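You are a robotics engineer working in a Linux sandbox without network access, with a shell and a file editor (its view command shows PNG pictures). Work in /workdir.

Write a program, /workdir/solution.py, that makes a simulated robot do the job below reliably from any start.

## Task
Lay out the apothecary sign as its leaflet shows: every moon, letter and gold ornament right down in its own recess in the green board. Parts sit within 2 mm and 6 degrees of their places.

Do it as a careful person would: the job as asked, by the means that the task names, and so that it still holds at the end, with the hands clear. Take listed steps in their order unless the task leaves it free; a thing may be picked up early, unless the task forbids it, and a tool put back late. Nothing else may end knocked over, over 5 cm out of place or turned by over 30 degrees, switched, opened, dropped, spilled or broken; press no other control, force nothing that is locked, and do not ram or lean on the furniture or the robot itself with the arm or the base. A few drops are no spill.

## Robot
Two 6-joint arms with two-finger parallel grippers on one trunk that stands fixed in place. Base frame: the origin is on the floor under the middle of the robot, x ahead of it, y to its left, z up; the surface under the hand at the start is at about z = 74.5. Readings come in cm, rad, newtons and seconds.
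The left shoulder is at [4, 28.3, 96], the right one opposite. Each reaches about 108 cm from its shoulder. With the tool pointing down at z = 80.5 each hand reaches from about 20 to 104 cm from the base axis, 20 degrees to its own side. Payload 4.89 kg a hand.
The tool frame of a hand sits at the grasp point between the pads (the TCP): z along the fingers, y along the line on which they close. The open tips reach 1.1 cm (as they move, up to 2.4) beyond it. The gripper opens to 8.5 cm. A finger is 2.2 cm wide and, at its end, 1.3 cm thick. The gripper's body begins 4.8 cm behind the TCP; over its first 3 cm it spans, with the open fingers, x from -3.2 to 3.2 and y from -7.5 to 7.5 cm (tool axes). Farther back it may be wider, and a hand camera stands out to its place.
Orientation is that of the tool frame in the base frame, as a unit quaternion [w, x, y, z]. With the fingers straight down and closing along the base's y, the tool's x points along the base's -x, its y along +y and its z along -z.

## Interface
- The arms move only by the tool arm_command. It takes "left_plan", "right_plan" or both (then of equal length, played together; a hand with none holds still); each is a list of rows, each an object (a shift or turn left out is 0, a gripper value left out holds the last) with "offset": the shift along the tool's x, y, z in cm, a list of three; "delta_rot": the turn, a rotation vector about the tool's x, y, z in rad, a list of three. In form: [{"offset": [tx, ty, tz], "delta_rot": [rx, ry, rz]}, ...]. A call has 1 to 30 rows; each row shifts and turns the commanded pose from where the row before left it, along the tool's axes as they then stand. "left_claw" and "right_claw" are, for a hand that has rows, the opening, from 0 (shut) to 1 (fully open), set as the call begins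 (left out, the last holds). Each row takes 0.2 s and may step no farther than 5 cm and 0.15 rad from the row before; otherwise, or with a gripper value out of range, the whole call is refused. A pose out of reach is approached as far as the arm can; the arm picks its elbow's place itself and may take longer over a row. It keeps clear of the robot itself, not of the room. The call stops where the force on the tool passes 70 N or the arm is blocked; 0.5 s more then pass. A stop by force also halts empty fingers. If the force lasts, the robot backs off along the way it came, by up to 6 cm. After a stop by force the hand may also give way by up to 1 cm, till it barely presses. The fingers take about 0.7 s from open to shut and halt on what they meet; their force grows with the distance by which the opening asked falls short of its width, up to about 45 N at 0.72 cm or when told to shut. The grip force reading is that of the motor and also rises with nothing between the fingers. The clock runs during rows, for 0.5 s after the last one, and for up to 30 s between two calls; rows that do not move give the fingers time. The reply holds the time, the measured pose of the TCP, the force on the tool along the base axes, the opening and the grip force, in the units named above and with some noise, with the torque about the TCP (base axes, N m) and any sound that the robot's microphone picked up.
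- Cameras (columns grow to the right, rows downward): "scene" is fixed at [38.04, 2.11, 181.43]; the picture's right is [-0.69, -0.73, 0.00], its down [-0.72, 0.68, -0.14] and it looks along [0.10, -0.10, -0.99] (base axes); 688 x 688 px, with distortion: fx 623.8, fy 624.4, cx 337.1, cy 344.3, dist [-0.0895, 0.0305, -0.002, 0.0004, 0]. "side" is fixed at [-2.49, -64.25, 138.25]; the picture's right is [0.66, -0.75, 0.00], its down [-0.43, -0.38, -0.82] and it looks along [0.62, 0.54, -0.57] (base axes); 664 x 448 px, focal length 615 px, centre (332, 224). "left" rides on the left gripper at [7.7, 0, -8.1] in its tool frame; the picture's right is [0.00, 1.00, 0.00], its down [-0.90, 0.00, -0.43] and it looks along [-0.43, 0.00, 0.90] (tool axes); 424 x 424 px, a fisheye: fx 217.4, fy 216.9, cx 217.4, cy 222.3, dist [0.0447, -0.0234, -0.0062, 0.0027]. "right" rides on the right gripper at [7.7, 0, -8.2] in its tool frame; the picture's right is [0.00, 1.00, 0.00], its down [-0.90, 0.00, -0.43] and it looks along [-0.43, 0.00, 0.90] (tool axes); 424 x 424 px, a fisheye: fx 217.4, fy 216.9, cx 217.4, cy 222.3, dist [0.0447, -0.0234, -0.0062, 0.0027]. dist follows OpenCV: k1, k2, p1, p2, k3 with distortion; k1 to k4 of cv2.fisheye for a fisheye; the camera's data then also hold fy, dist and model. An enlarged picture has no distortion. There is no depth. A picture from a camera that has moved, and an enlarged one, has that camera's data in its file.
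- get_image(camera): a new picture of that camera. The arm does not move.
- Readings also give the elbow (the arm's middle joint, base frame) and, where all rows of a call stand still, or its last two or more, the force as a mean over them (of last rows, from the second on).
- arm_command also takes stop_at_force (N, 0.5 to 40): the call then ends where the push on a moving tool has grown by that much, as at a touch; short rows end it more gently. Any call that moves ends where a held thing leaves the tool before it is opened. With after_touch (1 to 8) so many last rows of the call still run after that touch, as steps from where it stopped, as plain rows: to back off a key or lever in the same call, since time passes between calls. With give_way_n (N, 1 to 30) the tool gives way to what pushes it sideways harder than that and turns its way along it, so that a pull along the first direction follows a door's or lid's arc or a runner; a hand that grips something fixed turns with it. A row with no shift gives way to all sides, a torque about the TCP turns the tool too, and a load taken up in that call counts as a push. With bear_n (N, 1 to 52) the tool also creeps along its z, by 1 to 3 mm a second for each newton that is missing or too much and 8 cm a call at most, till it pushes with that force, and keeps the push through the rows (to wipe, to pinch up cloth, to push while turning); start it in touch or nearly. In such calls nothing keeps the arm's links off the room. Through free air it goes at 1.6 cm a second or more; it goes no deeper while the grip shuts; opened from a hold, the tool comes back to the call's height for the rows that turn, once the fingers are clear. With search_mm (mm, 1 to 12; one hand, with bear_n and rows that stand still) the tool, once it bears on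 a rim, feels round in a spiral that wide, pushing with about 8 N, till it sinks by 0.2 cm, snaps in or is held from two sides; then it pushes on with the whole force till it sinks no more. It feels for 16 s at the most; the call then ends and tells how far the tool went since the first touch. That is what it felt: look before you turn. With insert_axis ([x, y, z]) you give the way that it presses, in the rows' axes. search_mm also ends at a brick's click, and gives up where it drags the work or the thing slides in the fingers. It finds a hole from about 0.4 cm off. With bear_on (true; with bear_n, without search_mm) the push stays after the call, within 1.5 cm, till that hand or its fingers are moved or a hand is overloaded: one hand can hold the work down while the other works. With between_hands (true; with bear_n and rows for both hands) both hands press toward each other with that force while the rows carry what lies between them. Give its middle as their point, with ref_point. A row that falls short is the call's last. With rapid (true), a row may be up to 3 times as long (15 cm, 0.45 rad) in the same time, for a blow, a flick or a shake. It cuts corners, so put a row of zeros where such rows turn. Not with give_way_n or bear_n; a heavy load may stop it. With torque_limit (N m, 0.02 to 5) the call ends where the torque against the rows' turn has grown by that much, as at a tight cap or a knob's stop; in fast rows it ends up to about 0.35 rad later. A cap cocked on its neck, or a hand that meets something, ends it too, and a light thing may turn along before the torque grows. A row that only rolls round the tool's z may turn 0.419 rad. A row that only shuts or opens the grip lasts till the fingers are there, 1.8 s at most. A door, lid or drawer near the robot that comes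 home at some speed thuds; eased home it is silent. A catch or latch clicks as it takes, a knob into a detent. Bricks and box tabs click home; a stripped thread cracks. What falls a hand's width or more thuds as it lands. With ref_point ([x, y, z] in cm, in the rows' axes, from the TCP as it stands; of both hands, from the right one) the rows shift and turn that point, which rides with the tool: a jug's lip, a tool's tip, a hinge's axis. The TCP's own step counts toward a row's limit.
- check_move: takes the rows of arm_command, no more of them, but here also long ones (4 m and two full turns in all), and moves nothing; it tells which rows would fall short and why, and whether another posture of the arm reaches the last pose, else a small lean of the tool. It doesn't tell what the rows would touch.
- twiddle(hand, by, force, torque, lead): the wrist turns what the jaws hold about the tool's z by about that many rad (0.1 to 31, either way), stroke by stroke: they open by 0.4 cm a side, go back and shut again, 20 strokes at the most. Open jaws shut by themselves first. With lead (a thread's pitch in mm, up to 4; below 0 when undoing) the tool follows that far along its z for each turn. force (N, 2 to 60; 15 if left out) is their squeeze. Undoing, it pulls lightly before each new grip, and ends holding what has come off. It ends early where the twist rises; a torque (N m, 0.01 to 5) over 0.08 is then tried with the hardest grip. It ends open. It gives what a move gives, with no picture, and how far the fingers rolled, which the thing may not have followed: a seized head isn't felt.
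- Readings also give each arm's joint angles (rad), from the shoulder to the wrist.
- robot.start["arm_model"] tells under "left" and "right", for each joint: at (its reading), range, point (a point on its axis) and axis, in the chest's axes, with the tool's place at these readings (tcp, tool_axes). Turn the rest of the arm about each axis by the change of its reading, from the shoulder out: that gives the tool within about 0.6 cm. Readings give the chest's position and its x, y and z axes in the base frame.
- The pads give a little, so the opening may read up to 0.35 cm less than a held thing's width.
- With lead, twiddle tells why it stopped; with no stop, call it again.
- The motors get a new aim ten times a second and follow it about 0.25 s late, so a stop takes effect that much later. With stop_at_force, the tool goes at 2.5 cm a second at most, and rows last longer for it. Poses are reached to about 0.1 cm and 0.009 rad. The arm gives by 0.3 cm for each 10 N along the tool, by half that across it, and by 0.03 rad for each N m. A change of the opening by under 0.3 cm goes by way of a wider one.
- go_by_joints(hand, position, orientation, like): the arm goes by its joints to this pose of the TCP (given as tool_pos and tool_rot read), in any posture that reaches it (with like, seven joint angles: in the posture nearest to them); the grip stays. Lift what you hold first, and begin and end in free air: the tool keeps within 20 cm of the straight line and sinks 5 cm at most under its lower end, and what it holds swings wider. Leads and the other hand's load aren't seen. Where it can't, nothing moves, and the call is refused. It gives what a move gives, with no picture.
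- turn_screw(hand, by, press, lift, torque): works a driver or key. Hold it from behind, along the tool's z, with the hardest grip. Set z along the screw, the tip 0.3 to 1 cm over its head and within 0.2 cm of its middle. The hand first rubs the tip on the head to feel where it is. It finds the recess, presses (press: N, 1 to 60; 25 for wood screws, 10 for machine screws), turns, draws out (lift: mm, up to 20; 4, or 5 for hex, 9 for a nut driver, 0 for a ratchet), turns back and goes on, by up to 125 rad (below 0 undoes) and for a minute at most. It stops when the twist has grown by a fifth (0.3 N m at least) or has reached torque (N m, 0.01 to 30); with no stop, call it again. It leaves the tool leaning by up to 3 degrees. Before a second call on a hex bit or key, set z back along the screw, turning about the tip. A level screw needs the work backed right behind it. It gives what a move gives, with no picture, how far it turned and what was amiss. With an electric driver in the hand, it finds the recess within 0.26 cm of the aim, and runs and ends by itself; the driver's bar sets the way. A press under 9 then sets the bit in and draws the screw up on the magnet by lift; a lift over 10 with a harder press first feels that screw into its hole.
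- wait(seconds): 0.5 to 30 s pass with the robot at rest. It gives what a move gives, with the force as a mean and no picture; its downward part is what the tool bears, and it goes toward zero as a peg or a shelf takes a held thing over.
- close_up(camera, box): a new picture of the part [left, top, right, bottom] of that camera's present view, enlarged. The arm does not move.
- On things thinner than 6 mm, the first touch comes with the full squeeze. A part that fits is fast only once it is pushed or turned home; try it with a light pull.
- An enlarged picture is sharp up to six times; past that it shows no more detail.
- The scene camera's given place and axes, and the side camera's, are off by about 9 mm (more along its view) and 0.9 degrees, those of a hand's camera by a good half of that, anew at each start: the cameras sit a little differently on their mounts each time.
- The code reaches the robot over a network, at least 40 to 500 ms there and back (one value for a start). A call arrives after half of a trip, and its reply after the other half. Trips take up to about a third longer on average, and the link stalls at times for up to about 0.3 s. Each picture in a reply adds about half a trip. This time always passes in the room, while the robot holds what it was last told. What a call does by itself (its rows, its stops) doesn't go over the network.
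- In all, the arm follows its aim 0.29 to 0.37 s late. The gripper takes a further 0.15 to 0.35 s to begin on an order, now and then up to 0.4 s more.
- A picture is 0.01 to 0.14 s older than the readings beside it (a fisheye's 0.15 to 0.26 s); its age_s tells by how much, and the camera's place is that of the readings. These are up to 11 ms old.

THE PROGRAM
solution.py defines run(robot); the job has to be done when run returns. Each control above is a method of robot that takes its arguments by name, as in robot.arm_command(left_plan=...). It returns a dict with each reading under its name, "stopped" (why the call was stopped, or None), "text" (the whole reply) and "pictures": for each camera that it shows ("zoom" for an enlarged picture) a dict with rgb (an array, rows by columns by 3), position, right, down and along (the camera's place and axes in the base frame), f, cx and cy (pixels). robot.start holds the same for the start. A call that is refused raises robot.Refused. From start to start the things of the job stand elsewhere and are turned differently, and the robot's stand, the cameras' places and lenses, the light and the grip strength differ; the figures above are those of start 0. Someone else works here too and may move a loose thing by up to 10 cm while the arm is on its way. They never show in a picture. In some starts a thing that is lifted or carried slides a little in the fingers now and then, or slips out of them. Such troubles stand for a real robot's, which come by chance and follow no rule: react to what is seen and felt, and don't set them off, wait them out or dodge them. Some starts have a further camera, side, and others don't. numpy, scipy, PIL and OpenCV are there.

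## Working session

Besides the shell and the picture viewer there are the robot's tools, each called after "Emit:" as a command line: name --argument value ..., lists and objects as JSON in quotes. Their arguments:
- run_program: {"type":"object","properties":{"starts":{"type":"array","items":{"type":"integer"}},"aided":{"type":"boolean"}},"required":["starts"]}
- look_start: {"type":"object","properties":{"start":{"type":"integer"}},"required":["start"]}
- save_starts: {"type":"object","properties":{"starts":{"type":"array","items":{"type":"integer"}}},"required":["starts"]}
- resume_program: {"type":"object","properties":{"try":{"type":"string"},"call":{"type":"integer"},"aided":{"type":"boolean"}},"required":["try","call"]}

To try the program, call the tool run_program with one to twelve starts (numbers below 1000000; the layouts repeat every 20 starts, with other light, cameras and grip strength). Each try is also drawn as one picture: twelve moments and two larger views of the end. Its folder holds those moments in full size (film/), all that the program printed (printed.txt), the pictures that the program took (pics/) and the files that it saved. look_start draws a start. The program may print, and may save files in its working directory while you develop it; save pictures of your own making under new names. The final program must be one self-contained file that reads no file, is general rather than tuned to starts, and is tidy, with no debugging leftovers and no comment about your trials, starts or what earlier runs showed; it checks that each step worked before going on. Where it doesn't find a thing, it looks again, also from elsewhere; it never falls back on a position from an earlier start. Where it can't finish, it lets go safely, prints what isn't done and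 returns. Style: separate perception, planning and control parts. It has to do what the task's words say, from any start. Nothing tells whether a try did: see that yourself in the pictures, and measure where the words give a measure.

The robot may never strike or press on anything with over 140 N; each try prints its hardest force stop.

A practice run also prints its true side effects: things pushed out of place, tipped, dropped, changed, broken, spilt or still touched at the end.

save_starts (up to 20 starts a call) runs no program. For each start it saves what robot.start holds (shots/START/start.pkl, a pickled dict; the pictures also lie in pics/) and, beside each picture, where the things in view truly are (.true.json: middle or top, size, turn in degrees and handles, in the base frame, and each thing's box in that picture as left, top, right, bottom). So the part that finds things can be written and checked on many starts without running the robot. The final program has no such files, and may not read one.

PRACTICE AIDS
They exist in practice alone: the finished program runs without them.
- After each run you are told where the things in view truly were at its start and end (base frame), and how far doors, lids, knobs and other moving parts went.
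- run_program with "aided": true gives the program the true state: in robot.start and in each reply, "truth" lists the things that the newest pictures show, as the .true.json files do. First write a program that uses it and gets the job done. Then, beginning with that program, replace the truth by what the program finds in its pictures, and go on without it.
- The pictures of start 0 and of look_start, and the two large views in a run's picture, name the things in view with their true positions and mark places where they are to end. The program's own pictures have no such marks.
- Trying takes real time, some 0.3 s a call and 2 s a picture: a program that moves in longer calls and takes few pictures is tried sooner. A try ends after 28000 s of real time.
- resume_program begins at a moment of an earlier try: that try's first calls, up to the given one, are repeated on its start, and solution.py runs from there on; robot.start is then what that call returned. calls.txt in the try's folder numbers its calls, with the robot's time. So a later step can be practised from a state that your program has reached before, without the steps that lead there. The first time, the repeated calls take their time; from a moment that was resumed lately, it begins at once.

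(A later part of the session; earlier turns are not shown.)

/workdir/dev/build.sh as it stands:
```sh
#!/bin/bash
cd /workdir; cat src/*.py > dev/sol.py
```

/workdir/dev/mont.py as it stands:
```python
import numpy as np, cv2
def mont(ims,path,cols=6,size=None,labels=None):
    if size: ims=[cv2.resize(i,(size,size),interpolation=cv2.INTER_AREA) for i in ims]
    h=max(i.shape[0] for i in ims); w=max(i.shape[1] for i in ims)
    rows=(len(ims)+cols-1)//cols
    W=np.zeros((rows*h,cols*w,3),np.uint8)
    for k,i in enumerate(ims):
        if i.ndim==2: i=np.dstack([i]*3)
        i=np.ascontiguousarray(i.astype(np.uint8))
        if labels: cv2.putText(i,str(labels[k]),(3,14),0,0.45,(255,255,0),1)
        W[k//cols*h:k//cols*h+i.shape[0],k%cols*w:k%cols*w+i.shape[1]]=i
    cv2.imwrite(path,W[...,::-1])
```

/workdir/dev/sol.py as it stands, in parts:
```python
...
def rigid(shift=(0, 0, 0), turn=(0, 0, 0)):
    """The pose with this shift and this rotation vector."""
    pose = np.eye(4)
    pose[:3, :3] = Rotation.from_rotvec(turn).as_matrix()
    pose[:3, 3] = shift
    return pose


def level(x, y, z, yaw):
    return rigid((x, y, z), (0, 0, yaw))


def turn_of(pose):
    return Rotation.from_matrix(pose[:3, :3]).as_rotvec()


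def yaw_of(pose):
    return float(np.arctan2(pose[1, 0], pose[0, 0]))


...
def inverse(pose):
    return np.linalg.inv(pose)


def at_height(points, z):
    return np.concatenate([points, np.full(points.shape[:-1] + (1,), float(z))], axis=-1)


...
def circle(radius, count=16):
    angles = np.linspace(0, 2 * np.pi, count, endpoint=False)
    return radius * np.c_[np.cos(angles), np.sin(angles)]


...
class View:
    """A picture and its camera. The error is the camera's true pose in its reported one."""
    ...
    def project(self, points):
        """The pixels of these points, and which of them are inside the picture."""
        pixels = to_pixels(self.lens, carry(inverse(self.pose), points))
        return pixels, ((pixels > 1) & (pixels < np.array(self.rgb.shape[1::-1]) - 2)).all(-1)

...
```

```bash
cd /workdir && cat runs/005_start5/solution.py | tail -n 220
```

```text
    1175,-1054 1242,-1171 1290,-1132 1246,-1054 1217,-1282 1332,-1282 1349,-1052 1304,-1136
    1315,-1169 1377,-1055""").reshape(-1, 2, 2)


# ======================================================================================
# Perception
# ======================================================================================

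LEVEL, UPRIGHT, FREE = [0, 1, 5], [0, 1, 2, 5], [0, 1, 2, 3, 4, 5]  # freedoms of a fit


def camera_pose(picture):
    axes = np.array([picture["right"], picture["down"], picture["along"]], float).T
    return rigid(picture["position"], Rotation.from_matrix(axes).as_rotvec())


def to_pixels(lens, points):
    """Where points, given in a camera's own frame, appear in its picture."""
    depth = np.maximum(points[..., 2], 1e-3)
    x, y = points[..., 0] / depth, points[..., 1] / depth
    r2 = x * x + y * y
    if lens.get("model") == "fisheye":
        r = np.sqrt(r2) + 1e-9
        angle = np.arctan(r)
        gain = angle / r * np.polyval([*lens["dist"][::-1], 1], angle ** 2)
        x, y = x * gain, y * gain
    elif lens.get("model") == "radial":
        k1, k2, p1, p2, k3 = lens["dist"]
        gain = np.polyval([k3, k2, k1, 1], np.minimum(r2, 1))
        x, y = (x * gain + 2 * p1 * x * y + p2 * (r2 + 2 * x * x),
                y * gain + p1 * (r2 + 2 * y * y) + 2 * p2 * x * y)
    return np.stack([lens["cx"] + lens["f"] * x, lens["cy"] + lens.get("fy", lens["f"]) * y], -1)


class View:
    """A picture and its camera. The error is the camera's true pose in its reported one."""

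    def __init__(self, picture, error=np.eye(4)):
        self.lens = picture
        self.reported = camera_pose(picture)
        self.pose = self.reported @ error
        self.rgb = cv2.GaussianBlur(np.asarray(picture["rgb"], np.float32), (0, 0), 0.6)

    @property
    def eye(self):
        return self.pose[:3, 3]

    def pixel_size(self, point):
        return float(np.linalg.norm(point - self.eye)) / self.lens["f"]

    def project(self, points):
        """The pixels of these points, and which of them are inside the picture."""
        pixels = to_pixels(self.lens, carry(inverse(self.pose), points))
        return pixels, ((pixels > 1) & (pixels < np.array(self.rgb.shape[1::-1]) - 2)).all(-1)

    def sample(self, grid):
        """The colours at a grid of points, and which of them are inside the picture."""
        pixels, inside = self.project(grid)
        pixels = np.clip(pixels, -1, 2000).astype(np.float32)
        return cv2.remap(self.rgb, pixels, None, cv2.INTER_LINEAR,
                         borderMode=cv2.BORDER_REPLICATE), inside


class PartEdges:
    """The edges of a part that a camera can see."""

    def __init__(self, shape):
        self.shape = shape
        self.points, self.normals = trace_loops([shape.outline] + shape.holes, 0.06)
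        self.outer = distance_to(shape.outline, self.points) > -1e-6

    def seen_from(self, eye):
        points, normals, height = self.points, self.normals, self.shape.height
        slope = (eye[:2] - points) / max(eye[2], 1)
        facing = (slope * normals).sum(1)
        foot = self.outer & (facing > 0.15)
        rays = points[foot, None] + slope[foot, None] * np.linspace(0.1, height, 6)[:, None]
        foot[foot] = (distance_to(self.shape.outline, rays) > 0).all(1)
        rings = [(at_height(points, height - BEVEL), normals),
                 (at_height(points[foot], 0), normals[foot])]
        if not self.shape.gold:
            rings.append((at_height(points - BEVEL * normals, height), normals))
        points, normals = (np.concatenate(ring) for ring in zip(*rings))
        return points, normals, None

    @staticmethod
    def response(steps, colours, _):
        contrast = np.linalg.norm(steps, axis=-1) / (colours.mean((1, 2)) + 30)[:, None]
        return contrast / (contrast.max(1, keepdims=True) + 0.03)


class BoardEdges:
    """The printed word and the borders of the wooden floors in the empty recesses."""
    WOOD, WHITE = np.array([1.0, -1.0, 0.0]) / 2, np.array([1.0, 1.0, 1.0]) / 15

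    def __init__(self, empty=SEATS):
        loops = [seat.shape.outline + [seat.x, seat.y] for seat in empty]
        self.rims = trace_loops(loops, 0.15) if loops else (np.zeros((0, 2)),) * 2
        self.print = trace(PRINT[:, 0], PRINT[:, 1], 0.1)

    def seen_from(self, eye):
        points, normals = self.rims
        wall_shows = ((eye[:2] - points) * normals).sum(1) < 0
        rims = np.c_[points + PLAY * normals, np.where(wall_shows, -RECESS_DEPTH, -BEVEL)]
        colour = [self.WOOD] * len(rims) + [self.WHITE] * len(self.print[0])
        return (np.concatenate([rims, at_height(self.print[0], 0)]),
                np.concatenate([normals, self.print[1]]), np.array(colour))

    @staticmethod
    def response(steps, _, colour):
        fall = np.maximum(-(steps * colour[:, None]).sum(-1), 0)
        return fall / (fall.max(1, keepdims=True) + 1)


@dataclass
class Fit:
    pose: np.ndarray
    quality: float  # how well the picture's edges lie on the model's, 0 to 1
    points: np.ndarray  # the model's edge points in view, in its own frame


def edge_profiles(view, pose, model, offsets):
    """How strong the picture's edges are across the model's, and how a motion moves those."""
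    eye = carry(inverse(pose), view.eye)
    points, normals, kind = model.seen_from(eye)
    across = at_height(normals, 0)
    colours, inside = view.sample(carry(pose, points[:, None] + offsets[:, None] * across[:, None]))
    pixels_per_step = (offsets[1] - offsets[0]) / view.pixel_size(carry(pose, points.mean(0)))
    steps = gaussian_filter1d(colours, max(0.7, 0.5 / pixels_per_step), axis=1, order=1)
    response = model.response(steps / min(pixels_per_step, 1), colours, kind)
    rays = points - eye
    across[:, 2] = -(across * rays).sum(1) / rays[:, 2]
    lever = np.c_[across, np.cross(points, across)]
    inside = inside.all(1)
    return points[inside], response[inside], lever[inside]


def align(view, pose, model, freedoms, reach):
    """Move a model, from about this pose, till its edges lie on those in the picture."""
    finest = max(4 * view.pixel_size(pose[:3, 3]), 0.12)
    reaches = [r for r in (reach, reach / 2, reach / 4) if r > 1.3 * finest] + [finest] * 2
    for reach in reaches:
        offsets = np.linspace(-reach, reach, 33)
        points, response, lever = edge_profiles(view, pose, model, offsets)
        if len(points) < 30:
            return Fit(pose, 0.0, points)
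        lever, motion = lever[:, freedoms], np.zeros(6)
        for spread in np.geomspace(reach / 2, reach / 5, 12):
            misses = offsets - (lever @ motion[freedoms])[:, None]
            pull = response ** 3 * np.exp(-0.5 * (misses / spread) ** 2)
            stiffness = lever.T @ (lever * pull.sum(1)[:, None]) + 1e-2 * np.eye(len(freedoms))
            motion[freedoms] += np.linalg.solve(stiffness, lever.T @ (pull * misses).sum(1))
        pose = pose @ rigid(motion[:3], motion[3:])
    return Fit(pose, float(response[:, 15:18].max(1).mean()), points)


HH={'left': [0.25452, 0.15059, 1.05861, -0.00262, -0.00336, -0.00158], 'right': [-0.18913, 0.14829, 0.21018, 0.00543, -0.00409, 0.00383]}
PP={'full moon1': [58.139, 35.431, -0.25840111304250624], 'thick crescent moon1': [49.213, 19.077, -0.03469730270569325], 'thin crescent moon1': [64.747, 28.927, -1.1798552963163997], 'sign letter a1': [70.54, 31.154, -1.4346140280777107], 'sign letter f1': [61.495, 21.556, -1.2751368764352438], 'sign letter e1': [64.268, 34.568, -3.1072970402109], 'sign letter r1': [53.36, 29.603, 1.3757866830360763], 'crest1': [78.412, 25.731, 2.3756921172664245], 'scroll l1': [69.906, 21.787, -1.8782762235746109], 'gibbous moon0': [54.936, -36.547, -1.3426585552545145], 'half moon0': [60.605, -42.871, -1.3658010883183507], 'crescent moon0': [58.825, -25.367, 1.5309459918597383], 'sign letter a0': [47.877, -33.978, 3.029129180048479], 'sign letter i0': [67.055, -35.415, 1.8818784534240534], 'sign letter e0': [69.88, -24.679, -0.07445033855391765], 'sign letter s0': [49.072, -26.682, 2.9377075268875013], 'gold scroll0': [74.162, -31.804, -0.12080926522880758]}
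FLIP=rigid(turn=(0,np.pi,0))
class Hand:
    def __init__(s,robot,side):
        s.r=robot; s.side=side; s.st=robot.start; s.lens=robot.start['pictures'][side]
        s.mount=inverse(s.pose)@camera_pose(s.lens); s.err=rigid(HH[side][:3],HH[side][3:])
    def g(s,k): return s.st[s.side+'_'+k]
    @property
    def pose(s):
        q=s.g('tool_rot'); return rigid(s.g('tool_pos'),Rotation.from_quat([*q[1:],q[0]]).as_rotvec())@FLIP
    def go(s,T,claw=None,step=3.,rest=0,**kw):
        p0=s.pose; d=T[:3,3]-p0[:3,3]; dy=yaw_of(T)-yaw_of(p0)
        t0=turn_of(rigid(turn=(0,0,-yaw_of(p0)))@p0); t1=turn_of(rigid(turn=(0,0,-yaw_of(T)))@T)
        n=int(max(1,np.ceil(np.linalg.norm(d)/step),np.ceil((abs(dy)+np.linalg.norm(t1-t0))/0.14)))
        W=[level(*(p0[:3,3]+d*a),yaw_of(p0)+dy*a)@rigid(turn=t0+(t1-t0)*a)@FLIP for a in np.linspace(0,1,n+1)]
        rows=[{'offset':D[:3,3].tolist(),'delta_rot':turn_of(D).tolist()} for D in (inverse(a)@b for a,b in zip(W,W[1:]))]+[{}]*rest
        for i in range(0,len(rows),30):
            a={s.side+'_plan':rows[i:i+30]}
            if claw is not None: a[s.side+'_claw']=claw
            s.st=s.r.arm_command(**a,**kw)
            if s.st['stopped']: print('  STOP',s.st['stopped']); break
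        e=s.pose[:3,3]-T[:3,3]
        print('  go',T[:3,3].round(2),'err mm',(e*10).round(1),'rot',(turn_of(inverse(T)@s.pose)*57.3).round(2),'F',s.g('ft_force'),s.st.get(s.side+'_mean force'),'w',s.g('gripper_width'),s.g('gripper_force'))
    def wait(s,T=None):
        s.st=s.r.wait(seconds=0.6); print('  wait',s.pose[:3,3].round(2) if T is None else ((s.pose[:3,3]-T[:3,3])*10).round(1),s.g('mean force'),'w',s.g('gripper_width'),s.g('gripper_force'))
    def claw(s,w):
        s.st=s.r.arm_command(**{s.side+'_plan':[{}]*6,s.side+'_claw':max(w,0)/8.5}); print('  claw',w,s.g('gripper_width'),s.g('gripper_force'),s.st['stopped'],s.st.get(s.side+'_mean force'))
    def zoom(s,X,half):
        uv=to_pixels(s.lens,carry(inverse(s.pose@s.mount@s.err),np.array(X)+at_height(circle(half),0)))
        lo,hi=np.clip(uv.min(0),0,423),np.clip(uv.max(0),0,423)
        r=s.r.close_up(camera=s.side,box=[int(lo[0]),int(lo[1]),int(hi[0])+1,int(hi[1])+1])
        return View(r['pictures']['zoom'],s.err)
def run(robot):
    L=Hand(robot,'left'); Rr=Hand(robot,'right')
    Rr.go(level(28,-55,100,0)); L.go(level(28,55,100,0)); L.wait()
    robot.get_image(camera='scene')
    for box in ([30,150,250,400],[220,150,440,400],[400,150,620,400]): robot.close_up(camera='scene',box=box)
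    for y in (25,0,-15):
        L.go(level(68,y,100,0)@rigid(turn=(0,-0.5,0))); L.wait(); robot.close_up(camera='left',box=[70,50,360,300])
    robot.close_up(camera='left',box=[0,0,424,424])
    L.go(level(56,16,85,0))
    for w in (8.5,5,3.5,1.5,0.):
        L.claw(w); L.go(level(55,22.2,77.6,0)); L.wait()
        L.go(level(55,22.2,75.1,0),step=0.15,stop_at_force=3); L.wait()
        L.go(level(55,22.2,79,0))
    B=level(66.6,-2.415,75.62,-np.pi/2); m=BoardEdges()
    for key,shape,seat,ang,u,w,sq in [('thick crescent moon1',THICK,SEATS[5],np.pi/2,(-0.1,0),1.7,0.4),('thin crescent moon1',THIN,SEATS[3],np.pi/2,(-0.1,0),1.0,0.4),('full moon1',FULL,SEATS[2],0,(0,0),4.4,0.4),('sign letter e1',E,SEATS[11],0,(0,0),3.3,0.4),('sign letter r1',R,SEATS[10],0,(-0.1,0),3.3,0.8),('sign letter f1',F,SEATS[12],0,(-0.6,0),3.3,0.4)]:
        print(key); x,y,a=PP[key]; P=level(x,y,74.5,a); tip=np.sqrt(5.715**2-(w/2-.49)**2)-3.27
        G=min((level(*u,0.7+tip,ang+k) for k in (0,np.pi)),key=lambda G:max(abs(yaw_of(P@G)),abs(yaw_of(B@G))+.3))
        T=P@G; up=lambda T,z:rigid((0,0,z))@T
        L.go(up(T,3),claw=(w+1)/8.5); L.go(up(T,1)); L.wait(up(T,1)); L.go(T,step=.5); L.wait(T)
        em=PartEdges(shape)
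        def inhand(guess):
            v=L.zoom((L.pose@guess)[:3,3]+[0,0,.8],3.); Hd=v.reported@inverse(L.mount); f=align(v,Hd@guess,em,LEVEL,0.3); g=align(v,f.pose,em,FREE,0.2)
            r=inverse(Hd)@f.pose; r2=inverse(Hd)@g.pose; print('  inhand',r[:3,3].round(3),round(np.degrees(yaw_of(r)),2),round(f.quality,2),'free',r2[:3,3].round(3),np.degrees(turn_of(inverse(r)@r2)).round(1),round(g.quality,2)); return r
        r=inhand(inverse(L.pose)@P); L.claw(w-sq); L.wait(T); r=inhand(r)
        L.go(up(T,3),step=1); D=B@seat.pose@inverse(r); D=level(*D[:3,3],yaw_of(D)); L.go(up(D,2.4),step=2); L.go(up(D,1.1),step=1); L.wait(up(D,1.1)); r=inhand(r)
        v=View(robot.close_up(camera='left',box=[80,70,350,330])['pictures']['zoom'],L.err); f=align(v,B,m,LEVEL,0.3); print('  board',f.pose[:3,3].round(3),np.degrees(yaw_of(f.pose)).round(2),f.quality)
        D=f.pose@seat.pose@inverse(r); D=level(*D[:3,3],yaw_of(D))
        for k in range(2): L.go(up(D,0.7),rest=2); L.wait(up(D,0.7))
        L.go(up(D,-0.25),step=0.1,stop_at_force=4); L.wait(D); print(L.st['text'][:0]); inhand(r)
        L.claw(w+0.25); L.go(up(D,3),step=1); L.wait(); v=L.zoom(D[:3,3]-[0,0,2],4)
        f=align(v,B@seat.pose,em,FREE,0.3); print('  seated',(inverse(B@seat.pose)@f.pose)[:3,3].round(2),f.quality)
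```

```bash
cd /workdir && ls runs/005_start5/pics | head -100 | tr '\n' ' '; python3 - <<'E'
import sys; sys.path.insert(0,'dev')
from mont import *
import glob
fs=sorted(glob.glob('runs/005_start5/pics/*.png'))
ims=[cv2.imread(f)[...,::-1] for f in fs[4:12]]
mont(ims,'pics/m1.png',cols=4,size=480,labels=[f.split('/')[-1] for f in fs[4:12]])
E
```

```text
000_left.json 000_left.png 000_right.json 000_right.png 000_scene.json 000_scene.png 000_side.json 000_side.png 005_scene.json 005_scene.png 006_zoom.json 006_zoom.png 007_zoom.json 007_zoom.png 008_zoom.json 008_zoom.png 012_zoom.json 012_zoom.png 015_zoom.json 015_zoom.png 019_zoom.json 019_zoom.png 020_zoom.json 020_zoom.png 066_zoom.json 066_zoom.png 070_zoom.json 070_zoom.png 076_zoom.json 076_zoom.png 077_zoom.json 077_zoom.png 086_zoom.json 086_zoom.png 091_zoom.json 091_zoom.png 098_zoom.json 098_zoom.png 101_zoom.json 101_zoom.png 108_zoom.json 108_zoom.png 109_zoom.json 109_zoom.png 117_zoom.json 117_zoom.png 122_zoom.json 122_zoom.png 129_zoom.json 129_zoom.png 132_zoom.json 132_zoom.png 138_zoom.json 138_zoom.png 139_zoom.json 139_zoom.png 147_zoom.json 147_zoom.png 151_zoom.json 151_zoom.png 158_zoom.json 158_zoom.png 161_zoom.json 161_zoom.png 167_zoom.json 167_zoom.png 168_zoom.json 168_zoom.png 176_zoom.json 176_zoom.png 180_zoom.json 180_zoom.png 187_zoom.json 187_zoom.png 190_zoom.json 190_zoom.png 196_zoom.json 196_zoom.png 197_zoom.json 197_zoom.png 205_zoom.json 205_zoom.png 209_zoom.json 209_zoom.png 215_zoom.json 215_zoom.png 219_zoom.json 219_zoom.png 224_zoom.json 224_zoom.png 225_zoom.json 225_zoom.png 233_zoom.json 233_zoom.png 237_zoom.json 237_zoom.png 
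```

View /workdir/pics/m1.png

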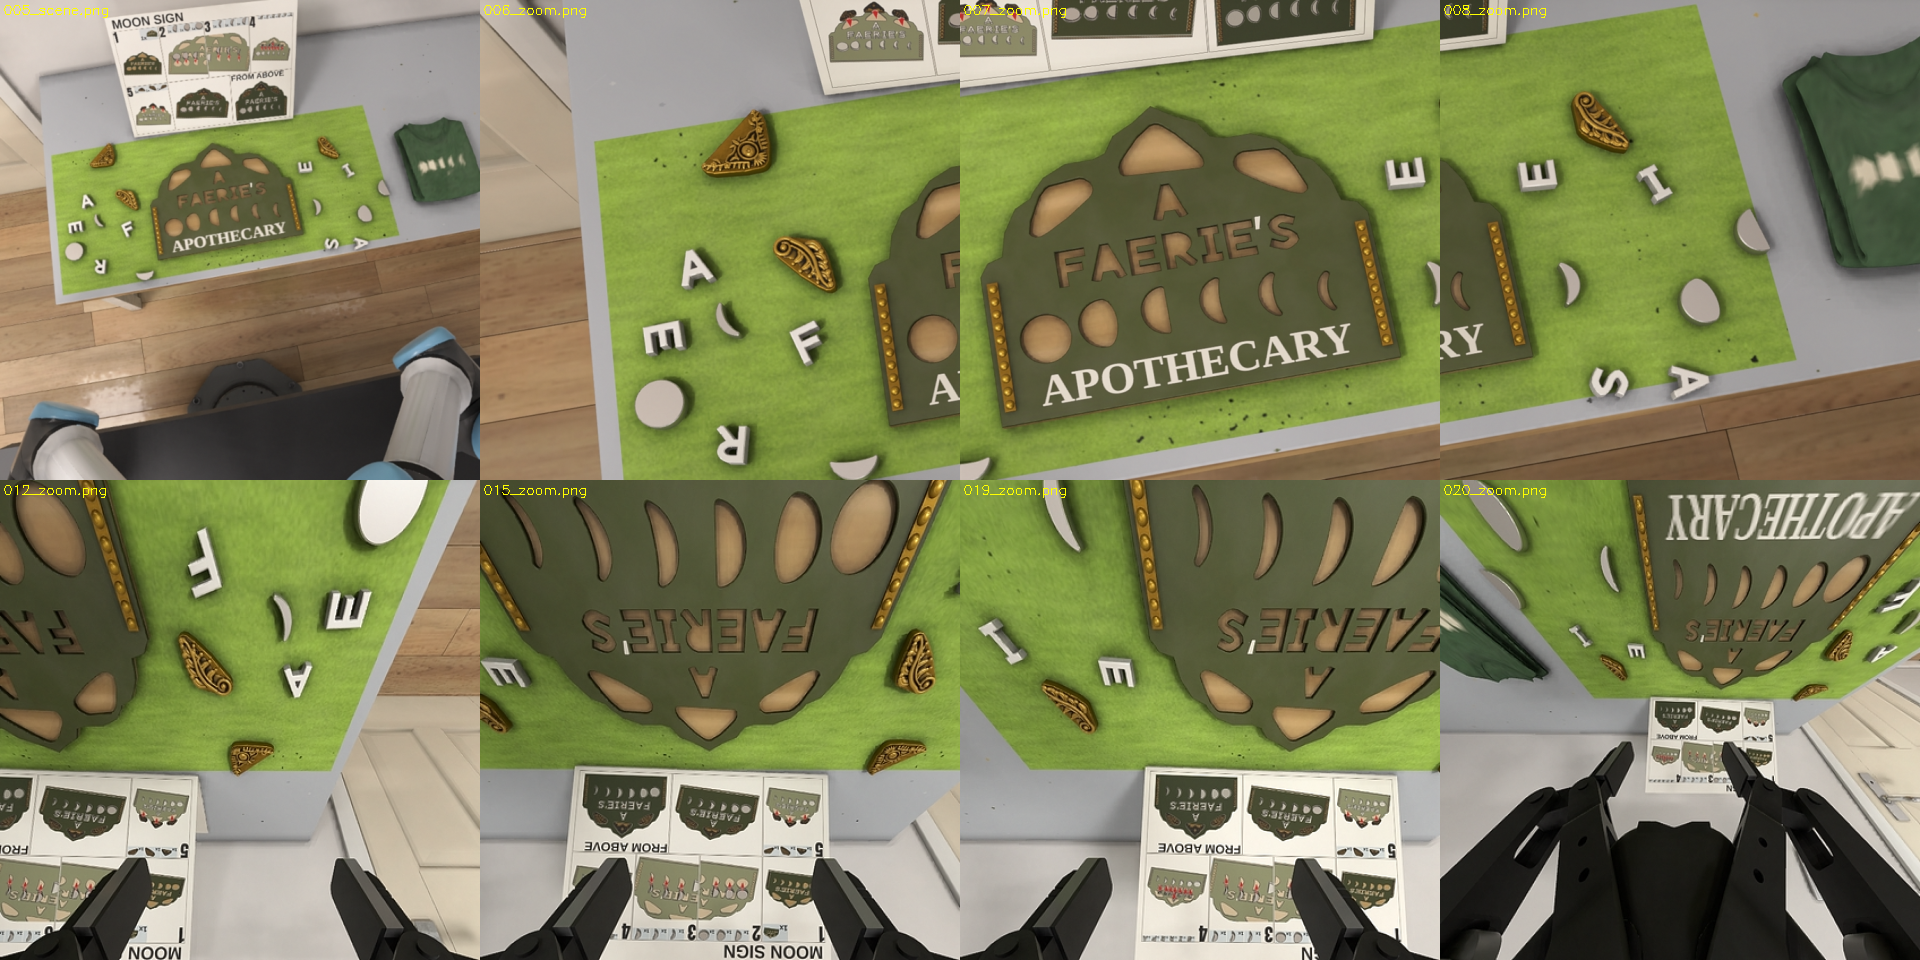

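```bash
cd /workdir && ls shots/5 shots/5/pics; python3 - <<'E'
import json,glob
t=json.load(open(sorted(glob.glob('shots/5/pics/*scene*.true.json'))[0]))
print(type(t), t.keys() if isinstance(t,dict) else len(t))
L=t['things'] if isinstance(t,dict) and 'things' in t else t
print(json.dumps(L)[:2500])
E
```

```text
shots/5:
pics
start.pkl

shots/5/pics:
000_left.json
000_left.png
000_left.true.json
000_right.json
000_right.png
000_right.true.json
000_scene.json
000_scene.png
000_scene.true.json
000_side.json
000_side.png
000_side.true.json
<class 'dict'> dict_keys(['time_s', 'things'])
[{"name": "recessed sign board", "centre": [66.6, -2.5, 75.2], "size": [36.0, 28.0, 1.3], "yaw": -90.0, "tilt": 0, "foot_top_z": [74.5, 75.8], "box": [215, 204, 435, 374]}, {"name": "full moon", "centre": [58.2, 35.3, 75.1], "size": [4.4, 4.4, 1.3], "yaw": -13.0, "tilt": 0, "foot_top_z": [74.5, 75.8], "box": [94, 348, 121, 374]}, {"name": "gibbous moon", "centre": [54.9, -36.6, 75.1], "size": [3.3, 4.4, 1.3], "yaw": -77.0, "tilt": 0, "foot_top_z": [74.5, 75.8], "box": [511, 294, 533, 319]}, {"name": "half moon", "centre": [60.6, -43.0, 75.1], "size": [2.2, 4.4, 1.3], "yaw": -78.0, "tilt": 0, "foot_top_z": [74.5, 75.8], "box": [540, 261, 559, 282]}, {"name": "thick crescent moon", "centre": [49.2, 19.0, 75.1], "size": [1.9, 4.3, 1.3], "yaw": -2.0, "tilt": 0, "foot_top_z": [74.5, 75.8], "box": [195, 388, 221, 402]}, {"name": "crescent moon", "centre": [58.8, -25.4, 75.1], "size": [1.6, 4.1, 1.3], "yaw": 88.0, "tilt": 0, "foot_top_z": [74.5, 75.8], "box": [447, 286, 460, 310]}, {"name": "thin crescent moon", "centre": [64.8, 28.8, 75.1], "size": [1.2, 3.7, 1.3], "yaw": -67.0, "tilt": 0, "foot_top_z": [74.5, 75.8], "box": [135, 307, 150, 326]}, {"name": "sign letter a", "centre": [70.5, 31.1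, 75.1], "size": [3.0, 3.3, 1.3], "yaw": -82.0, "tilt": 0, "foot_top_z": [74.5, 75.8], "box": [118, 278, 136, 301]}, {"name": "sign letter f", "centre": [61.5, 21.5, 75.1], "size": [2.5, 3.3, 1.3], "yaw": -73.0, "tilt": 0, "foot_top_z": [74.5, 75.8], "box": [174, 317, 191, 341]}, {"name": "sign letter a", "centre": [47.9, -34.0, 75.1], "size": [3.0, 3.3, 1.3], "yaw": 173.0, "tilt": 0, "foot_top_z": [74.5, 75.8], "box": [506, 340, 527, 359]}, {"name": "sign letter e", "centre": [64.3, 34.5, 75.1], "size": [2.5, 3.3, 1.3], "yaw": -178.0, "tilt": 0, "foot_top_z": [74.5, 75.8], "box": [98, 317, 120, 336]}, {"name": "sign letter r", "centre": [53.4, 29.5, 75.1], "size": [2.6, 3.3, 1.3], "yaw": 79.0, "tilt": 0, "foot_top_z": [74.5, 75.8], "box": [136, 372, 153, 393]}, {"name": "sign letter i", "centre": [67.1, -35.5, 75.1], "size": [1.7, 3.3, 1.3], "yaw": 108.0, "tilt": 0, "foot_top_z": [74.5, 75.8], "box": [489, 234, 508, 256]}, {"name": "sign letter e", "centre": [69.9, -24.8, 75.1], "size": [2.5, 3.3, 1.3], "yaw": -4.0, "tilt": 0, "foot_top_z": [74.5, 75.8], "box": [427, 231, 448, 249]}, {"name": "sign letter s", "centre": [49.1, -26.8, 75.1], "size": [2.6, 3.3, 1.3], "yaw": 169.0, "tilt": 0, "foot_top_z": [74.5, 75.8], "box": [464, 342, 485, 357]}, {"name": "gold scroll", "ce
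```

```bash
cd /workdir && python3 - <<'E'
import json,glob
for s in (0,5,7,16):
    t=json.load(open(f'shots/{s}/pics/000_scene.true.json'))
    print(s,[ (x['name'],x['centre'],x['size'],x['yaw'],x['tilt']) for x in t['things'] if not any(k in x['name'] for k in('moon','letter'))])
E
python3 - <<'E'
import sys; sys.path.insert(0,'/workdir/dev')
from mont import *
import glob
ims=[cv2.imread(f'/workdir/shots/{s}/pics/000_scene.png')[...,::-1] for s in range(20)]
mont(ims,'/workdir/pics/m1.png',cols=5,size=400,labels=list(range(20)))
E
```

```text
0 [('recessed sign board', [61.2, -7.5, 75.2], [36.0, 28.0, 1.3], -90.0, 0), ('gold scroll', [72.9, -36.6, 75.2], [6.2, 5.0, 1.5], -162.0, 0)]
5 [('recessed sign board', [66.6, -2.5, 75.2], [36.0, 28.0, 1.3], -90.0, 0), ('gold scroll', [74.1, -31.9, 75.2], [6.2, 5.0, 1.5], -7.0, 0)]
7 [('recessed sign board', [57.1, -11.8, 75.2], [36.0, 28.0, 1.3], 1.0, 0), ('gold scroll', [60.8, -32.8, 75.2], [6.2, 5.0, 1.5], 103.0, 0)]
16 [('recessed sign board', [58.4, 7.8, 75.2], [36.0, 28.0, 1.3], -87.0, 0), ('gold scroll', [61.0, -30.9, 75.2], [6.2, 5.0, 1.5], 148.0, 0)]
```

View /workdir/pics/m1.png

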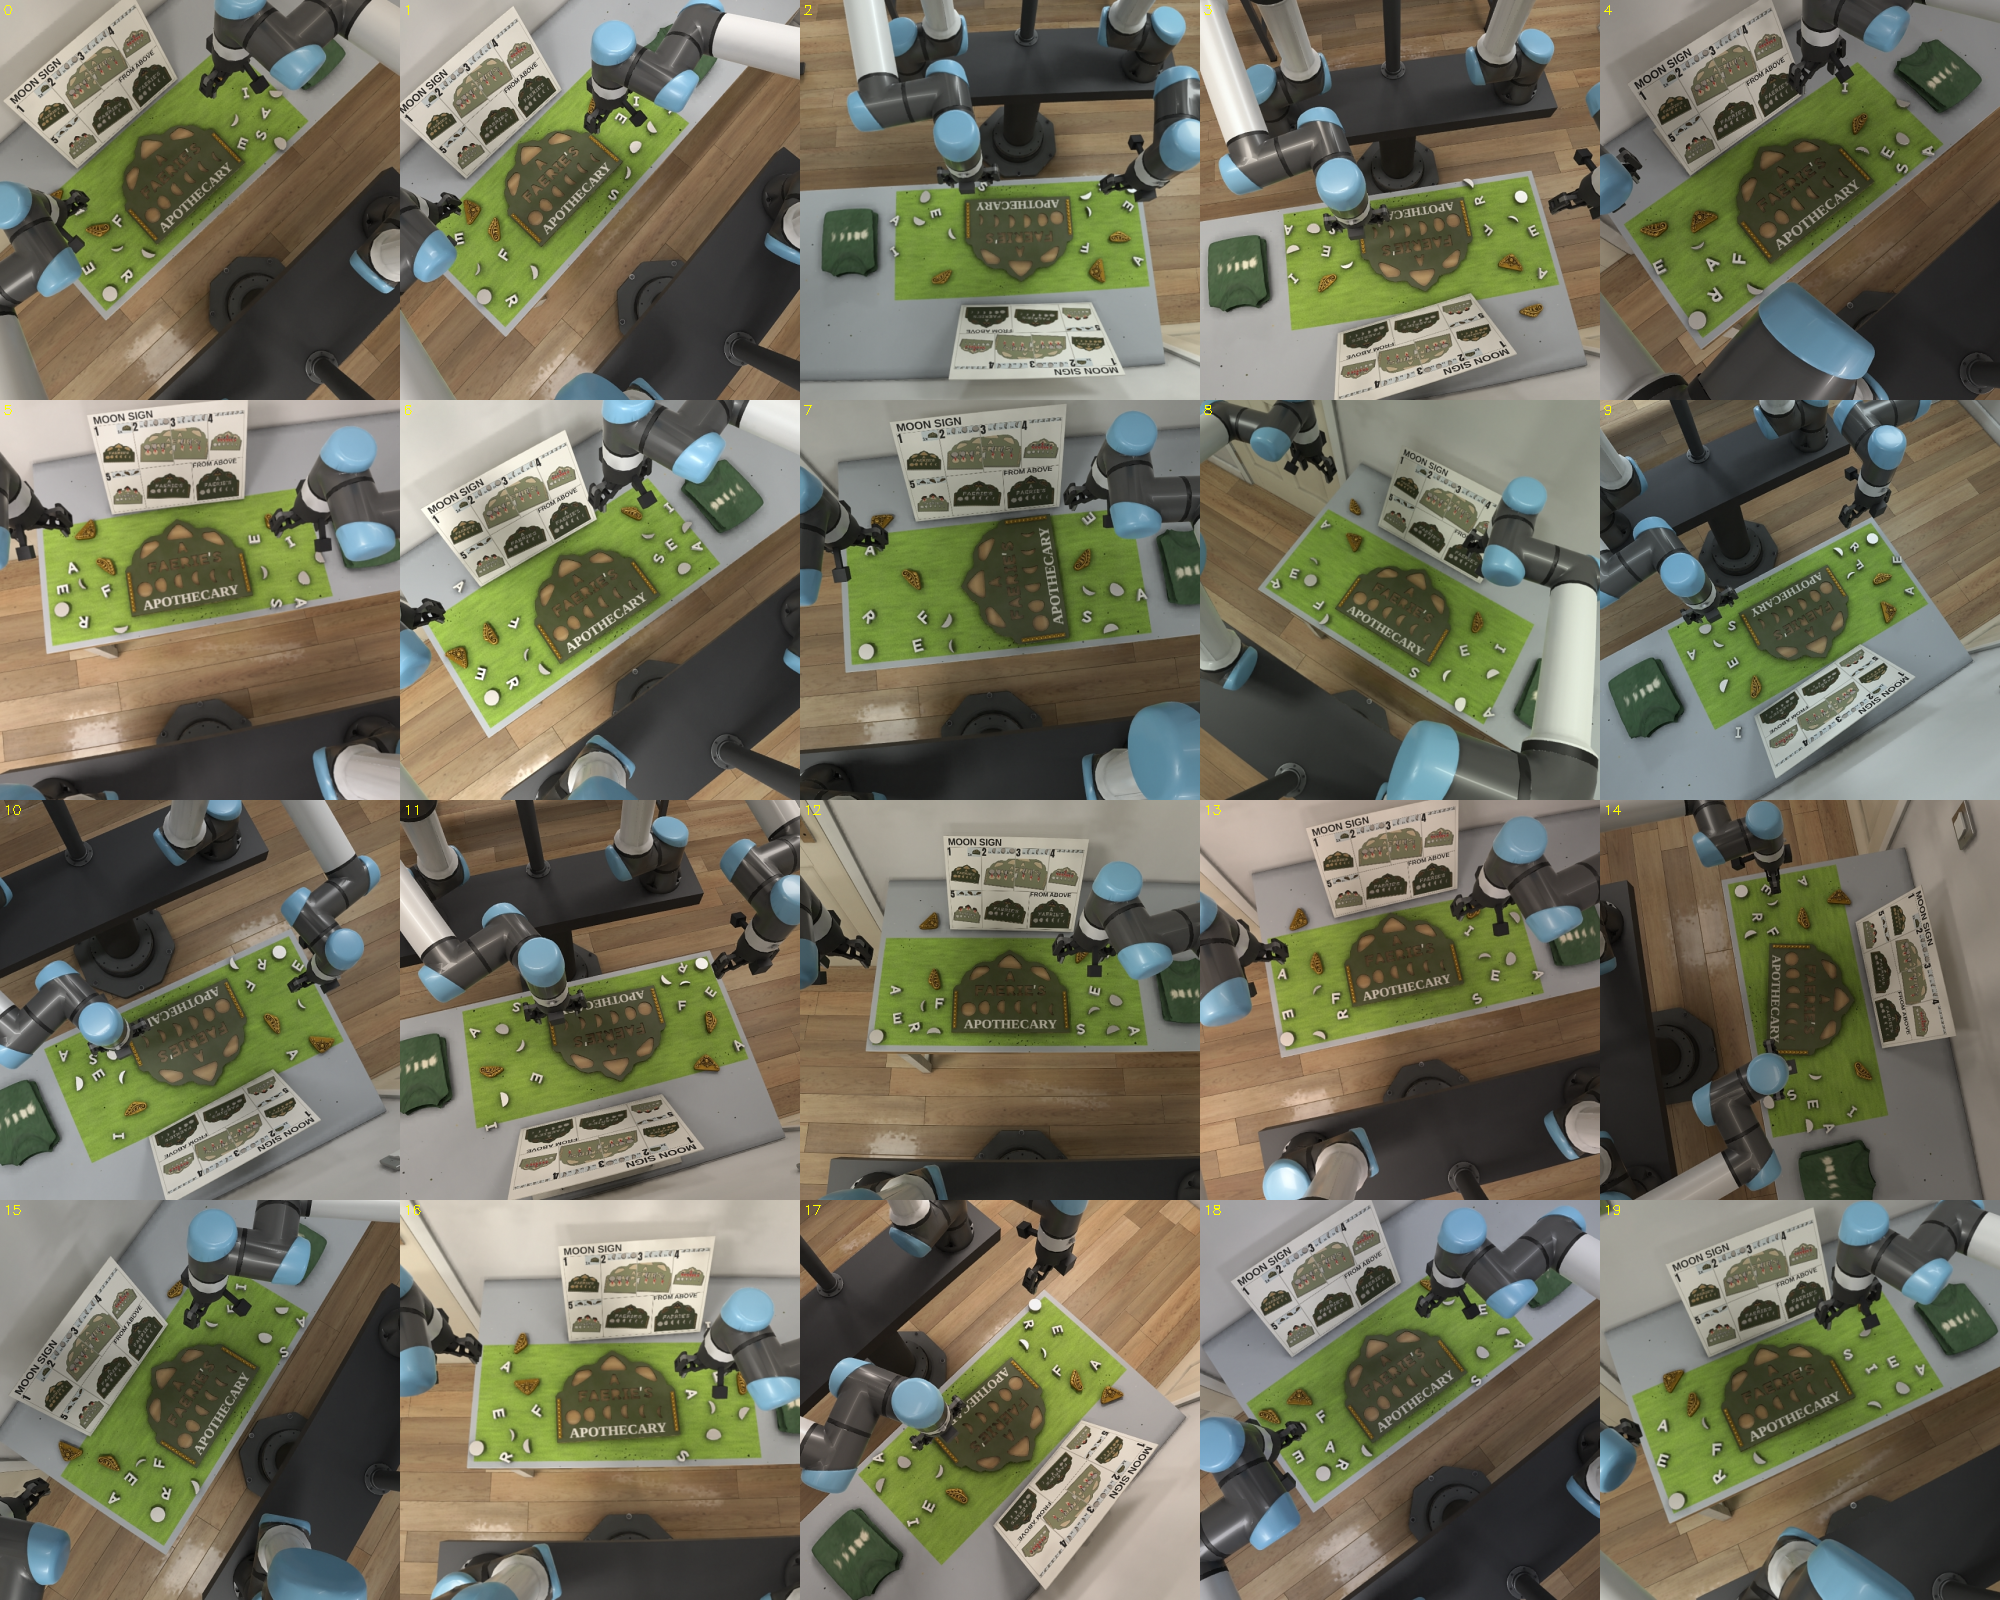

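```bash
cd /workdir && grep -n -A28 'full moon1' runs/005_start5/printed.txt | cut -c1-190; grep -n -A26 'sign letter f1' runs/005_start5/printed.txt | cut -c1-190; python3 -c "
import pickle
s=pickle.load(open('shots/5/start.pkl','rb'))
import json
print(s.keys()); print(s['arm_model']['left'])"
```

```text
104:full moon1
105-  go [58.14 35.43 80.38] err mm [ 0.2  0.4 -2.3] rot [-0.51 -0.53 -0.01] F [0.0, -0.2, -0.1] None w 5.36 0.0
106-  go [58.14 35.43 78.38] err mm [ 0.1  0.1 -0.5] rot [ 0.07  0.36 -0.01] F [-0.4, -0.1, 0.2] None w 5.36 0.1
107-  wait [ 0.1  0.1 -0.2] [-0.04, -0.17, 0.12] w 5.36 0.1
108-  go [58.14 35.43 77.38] err mm [ 0.  -0.9  0.1] rot [ 0.2   0.26 -0.01] F [0.1, 0.2, 0.3] None w 5.36 0.1
109-  wait [ 0.  -0.9  0.2] [-0.13, 0.27, -0.09] w 5.36 0.0
110-  inhand [ 0.022  0.079 -2.9  ] 0.03 0.71 free [ 0.066  0.078 -2.947] [ 0.1 -0.7 -0.2] 0.74
111-  claw 4.0 4.39 9.3 None [-0.18, -0.04, 0.1]
112-  wait [ 0.  -0.9  0.1] [-0.21, 0.28, 0.0] w 4.39 9.9
113-  inhand [ 0.033  0.101 -2.9  ] -1.35 0.7 free [ 0.071  0.101 -2.94 ] [ 0.3 -0.8 -0.5] 0.76
114-  go [58.14 35.43 80.38] err mm [-0.9  0.5 -0.4] rot [ 0.14 -0.21 -0.01] F [0.2, 0.0, -0.5] None w 4.39 9.5
115-  go [59.77 10.58 80.42] err mm [ 0.3 -0.2  1. ] rot [ 0.24 -0.41 -0.06] F [0.3, 0.3, -0.1] None w 4.39 10.0
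116-  go [59.77 10.58 79.12] err mm [-0.8  0.6  0.5] rot [-0.08  0.08 -0.06] F [-0.1, 0.2, 0.2] None w 4.39 9.6
117-  wait [-0.7  0.6  0.5] [-0.17, 0.21, -0.13] w 4.39 10.2
118-  inhand [ 0.02   0.091 -2.9  ] -1.0 0.71 free [ 0.053  0.091 -2.936] [ 0.1 -0.6  0.6] 0.73
119-  board [66.578 -2.398 75.62 ] -89.93 0.5017806383730639
120-  go [59.74 10.58 78.72] err mm [ 0.8 -0.3  0.1] rot [-0.08  0.08  0.23] F [0.4, -0.6, -0.3] [-0.14, -0.12, -0.38] w 4.39 9.7
121-  wait [ 0.8 -0.3  0.2] [0.09, 0.05, -0.22] w 4.39 9.7
122-  go [59.74 10.58 78.72] err mm [-0.4 -0.1  0.2] rot [-0.08  0.08 -0.26] F [0.2, 0.9, -0.3] [0.04, -0.08, -0.18] w 4.39 9.5
123-  wait [-0.4  0.   0.2] [0.18, -0.36, -0.45] w 4.39 10.0
124-  STOP stopped in row 7 (left hand): the force on the tool changed by as much as was asked; the commanded pose now lies on the row's line, as far along as the tool got
125-  go [59.74 10.58 77.77] err mm [ 0.5 -0.7  5.9] rot [-0.08  0.08 -0.1 ] F [-0.4, 0.3, -1.3] None w 4.39 10.2
126-  wait [-0.  -0.5  3.8] [1.0, -0.17, 0.31] w 4.39 9.6
127-
128-  inhand [-0.036  0.092 -2.901] -0.76 0.5 free [ 0.025  0.091 -2.928] [-0.1  1.9  0.1] 0.75
129-  claw 4.65 4.72 0.1 None [0.01, -0.09, -0.03]
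130-  go [59.74 10.58 81.02] err mm [-0.2  0.9 -0.3] rot [0.   0.16 0.39] F [-0.5, 0.1, -0.7] None w 4.72 0.1
131-  wait [59.71 10.67 80.97] [-0.11, -0.41, 0.02] w 4.72 0.0
132-  seated [ 0.03 -0.01 -0.04] 0.7249555546323273
191:sign letter f1
192-  go [61.32 22.13 80.53] err mm [-0.9 -0.8  2. ] rot [ 0.32 -0.05 -0.01] F [0.0, -0.1, -0.4] None w 4.34 0.0
193-  go [61.32 22.13 78.53] err mm [-0.6  0.4 -1. ] rot [-0.14  0.18 -0.01] F [-0.5, -0.6, -0.2] None w 4.34 0.0
194-  wait [-0.5  0.3 -1.2] [0.14, -0.11, 0.0] w 4.34 0.0
195-  go [61.32 22.13 77.53] err mm [ 1.   0.3 -0.3] rot [ 0.32 -0.05 -0.01] F [0.0, 0.1, 0.0] None w 4.34 0.1
196-  wait [ 1.1  0.3 -0.2] [-0.08, -0.27, -0.12] w 4.34 0.0
197-  inhand [ 0.651 -0.046 -3.01 ] -0.3 0.63 free [ 0.865 -0.033 -3.225] [ 0.8 -1.5  0.7] 0.63
198-  claw 2.9 3.28 12.2 None [-0.07, 0.05, 0.05]
199-  wait [ 1.1  0.3 -0.2] [0.02, 0.06, 0.17] w 3.28 12.4
200-  inhand [ 0.665  0.085 -3.011] -0.67 0.6 free [ 0.911  0.085 -3.253] [ 0.2 -2.   0.4] 0.64
201-  go [61.32 22.13 80.53] err mm [-0.2 -0.7 -0.7] rot [-0.04  0.25 -0.11] F [-0.5, 0.3, 0.0] None w 3.28 12.2
202-  go [65.99  7.95 80.53] err mm [ 0.7 -0.1  1.6] rot [ 0.08 -0.24  0.22] F [-0.4, -0.5, -0.2] None w 3.28 12.3
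203-  go [65.99  7.95 79.23] err mm [-0.   0.3 -0.1] rot [ 0.08  0.24 -0.19] F [0.3, 0.2, 0.5] None w 3.28 12.2
204-  wait [-0.2  0.3  0.3] [-0.09, 0.14, -0.27] w 3.28 12.2
205-  inhand [ 0.663  0.078 -3.011] -0.63 0.58 free [ 0.87   0.084 -3.218] [ 0.2 -1.5  0.3] 0.64
206-  board [66.55  -2.384 75.62 ] -89.84 0.3768392542049533
207-  go [65.92  7.98 78.83] err mm [-0.1  0.2 -0.9] rot [-0.4   0.08 -0.14] F [0.4, 0.0, -0.4] [0.11, -0.09, 0.0] w 3.28 11.8
208-  wait [-0.1  0.2 -0.9] [0.02, 0.26, 0.06] w 3.28 12.1
209-  go [65.92  7.98 78.83] err mm [-0.3  0.2  0.3] rot [0.08 0.08 0.35] F [0.4, 0.6, -0.2] [-0.26, 0.21, 0.02] w 3.28 12.5
210-  wait [-0.3  0.2  0.2] [0.1, -0.11, -0.15] w 3.28 12.2
211-  STOP stopped in row 8 (left hand): the force on the tool changed by as much as was asked; the commanded pose now lies on the row's line, as far along as the tool got
212-  go [65.92  7.98 77.88] err mm [ 0.5 -0.2  6.2] rot [0.08 0.08 0.35] F [0.6, 1.3, 1.0] None w 3.28 12.8
213-  wait [0. 0. 4.] [1.58, -0.34, 0.44] w 3.28 12.3
214-
215-  inhand [ 0.662  0.081 -3.011] -0.71 0.6 free [ 0.885  0.085 -3.232] [ 0.1 -1.8  0.3] 0.64
216-  claw 3.55 3.54 0.0 None [-0.05, 0.09, 0.4]
217-  go [65.92  7.98 81.13] err mm [-0.1  1.3  0.5] rot [-0.16 -0.32  0.35] F [-1.0, -0.1, -0.1] None w 3.54 0.1
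dict_keys(['stopped', 'text', 'time_s', 'left_tool_pos', 'left_tool_rot', 'left_ft_force', 'left_torque', 'left_gripper_width', 'left_gripper_force', 'left_joint angles', 'left_elbow', 'right_tool_pos', 'right_tool_rot', 'right_ft_force', 'right_torque', 'right_gripper_width', 'right_gripper_force', 'right_joint angles', 'right_elbow', 'chest position', 'chest axes', 'pictures', 'arm_model'])
{'at': [0.02374, 0.2796, 0.0, 1.42628, 1.70588, 1.5708, 0.02374], 'range': [[-2.96706, 2.96706], [-1.65806, 1.95477], [0.0, 0.0], [0.03491, 2.86234], [-1.15192, 4.76475], [-2.96706, 2.96706], [-3.05433, 3.05433]], 'point': [[6.0, 42.0, 0.0], [5.67, 28.2, 0.0], [5.67, 28.2, 0.0], [17.71, 41.02, 40.85], [56.54, 40.1, 35.57], [56.24, 27.41, 35.57], [66.23, 27.17, 25.57]], 'axis': [[0.0, 0.0, -1.0], [0.0237, 0.9997, 0.0], [0.0, 0.0, 0.0], [0.0237, 0.9997, 0.0], [-0.0237, -0.9997, 0.0], [0.9997, -0.0237, 0.0], [0.0, 0.0, 1.0]], 'slides': [False, False, False, False, False, False, False], 'tcp': [66.23, 27.17, 11.37], 'tool_axes': [[-1.0, 0.0, 0.0], [0.0, 1.0, 0.0], [0.0, 0.0, -1.0]]}
```

```bash
cd /workdir && ls runs/005_start5; sed -n '70,80p' runs/005_start5/calls.txt | cut -c1-300; python3 - <<'E'
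import pickle
s=pickle.load(open('shots/5/start.pkl','rb'))
print(s['text'][:1500])
E
```

```text
calls.txt
film
film.png
pics
printed.txt
solution.py
70 101.0 s close_up
71 103.1 s arm_command
72 104.6 s arm_command
73 105.8 s wait
74 105.9 s close_up
75 109.2 s arm_command
76 110.1 s arm_command
77 111.3 s wait
78 112.6 s arm_command
79 113.8 s wait
80 114.0 s close_up
time_s: 0.0
left_tool_pos: [66.26, 27.16, 107.36]
left_tool_rot: [0.0, 0.0, 1.0, 0.0]
left_ft_force: [0.5, 0.1, -0.1]
left_torque: [-0.03, -0.02, -0.01]
left_gripper_width: 8.51
left_gripper_force: 0.1
left_joint angles: [0.024, 0.279, 0.0, 1.426, 1.705, 1.571, 0.024]
left_elbow: [17.41, 41.04, 136.8]
right_tool_pos: [59.59, -27.74, 103.52]
right_tool_rot: [0.0, 0.0, 1.0, 0.0]
right_ft_force: [-0.1, 0.0, -0.4]
right_torque: [0.01, 0.04, 0.03]
right_gripper_width: 8.52
right_gripper_force: 0.1
right_joint angles: [0.016, 0.141, 0.0, 1.696, 1.838, 1.571, 0.016]
right_elbow: [11.7, -41.16, 137.87]
chest position: [-0.01, 0.01, 96.0]
chest axes: [[1.0, 0.0, 0.0], [0.0, 1.0, 0.0], [0.0, 0.0, 1.0]]
```

```bash
cd /workdir && cat > dev/expA.py <<'E'

FLIP=rigid(turn=(0,np.pi,0))
class Hand:
    def __init__(s,robot,side):
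        s.r=robot; s.side=side; s.st=robot.start; s.aim=level(*s.pose[:3,3],0)
    def g(s,k): return s.st[s.side+'_'+k]
    @property
    def pose(s):
        q=s.g('tool_rot'); return rigid(s.g('tool_pos'),Rotation.from_quat([*q[1:],q[0]]).as_rotvec())@FLIP
    def go(s,T,step=3.,rest=0,tag='',**kw):
        p0=s.aim; d=T[:3,3]-p0[:3,3]; dy=yaw_of(T)-yaw_of(p0)
        n=int(max(1,np.ceil(np.linalg.norm(d)/step),np.ceil(abs(dy)/0.14)))
        W=[level(*(p0[:3,3]+d*a),yaw_of(p0)+dy*a)@FLIP for a in np.linspace(0,1,n+1)]
        rows=[{'offset':D[:3,3].tolist(),'delta_rot':turn_of(D).tolist()} for D in (inverse(a)@b for a,b in zip(W,W[1:]))]+[{}]*rest
        s.st=s.r.arm_command(**{s.side+'_plan':rows},**kw); s.aim=T
        e=s.pose[:3,3]-T[:3,3]
        print(tag,T[:3,3].round(2),'e',(e*10).round(1),(turn_of(inverse(T)@s.pose)*57.3).round(2),s.st['stopped'] or '')
    def wait(s):
        s.st=s.r.wait(seconds=0.6); T=s.aim; print('   wait e',((s.pose[:3,3]-T[:3,3])*10).round(1),(turn_of(inverse(T)@s.pose)*57.3).round(2))
def run(robot):
    L=Hand(robot,'left'); Rr=Hand(robot,'right')
    Rr.go(level(28,-55,100,0)); L.go(level(28,55,100,0)); L.wait()
    v=View(robot.get_image(camera='scene')['pictures']['scene'])
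    for x in (45,79):
        for y in (-45,-15,15,45):
            uv,_=v.project(at_height(circle(26)+[x,y],75)); lo,hi=np.clip(uv.min(0),0,687),np.clip(uv.max(0),0,687)
            try: robot.close_up(camera='scene',box=[int(lo[0]),int(lo[1]),int(hi[0])+1,int(hi[1])+1])
            except robot.Refused as e: print('refused',e)
    if abs(robot.start['left_tool_pos'][0]-66.26)<0.05:
        L.go(level(60,10,90,0)); L.wait()
        for k in range(4): L.go(level(60,10,90,0),tag='same')
        for k in range(6): L.go(level(60+.05*(k+1),10,90,0),tag='x+')
        for k in range(6): L.go(level(60.3-.05*(k+1),10,90,0),tag='x-')
        for k in range(6): L.go(level(60,10+.05*(k+1),90,0),tag='y+')
        for k in range(6): L.go(level(60,10.3-.05*(k+1),90,0),tag='y-')
        for k in range(6): L.go(level(60,10,90-.3*(k+1),0),step=.1,tag='z-')
        for k in range(5):
            L.go(level(60+3*np.cos(k),10+3*np.sin(k),92,0.2*(-1)**k),tag='away'); L.go(level(60,10,90,0),tag='back'); L.go(level(60,10,89,0),step=.2,tag='down'); L.wait(); L.go(level(60,10,88.3,0),step=.1,tag='down2',stop_at_force=5)
E
dev/build.sh; cat dev/sol.py dev/expA.py > solution.py
```

```text
(no output)
```

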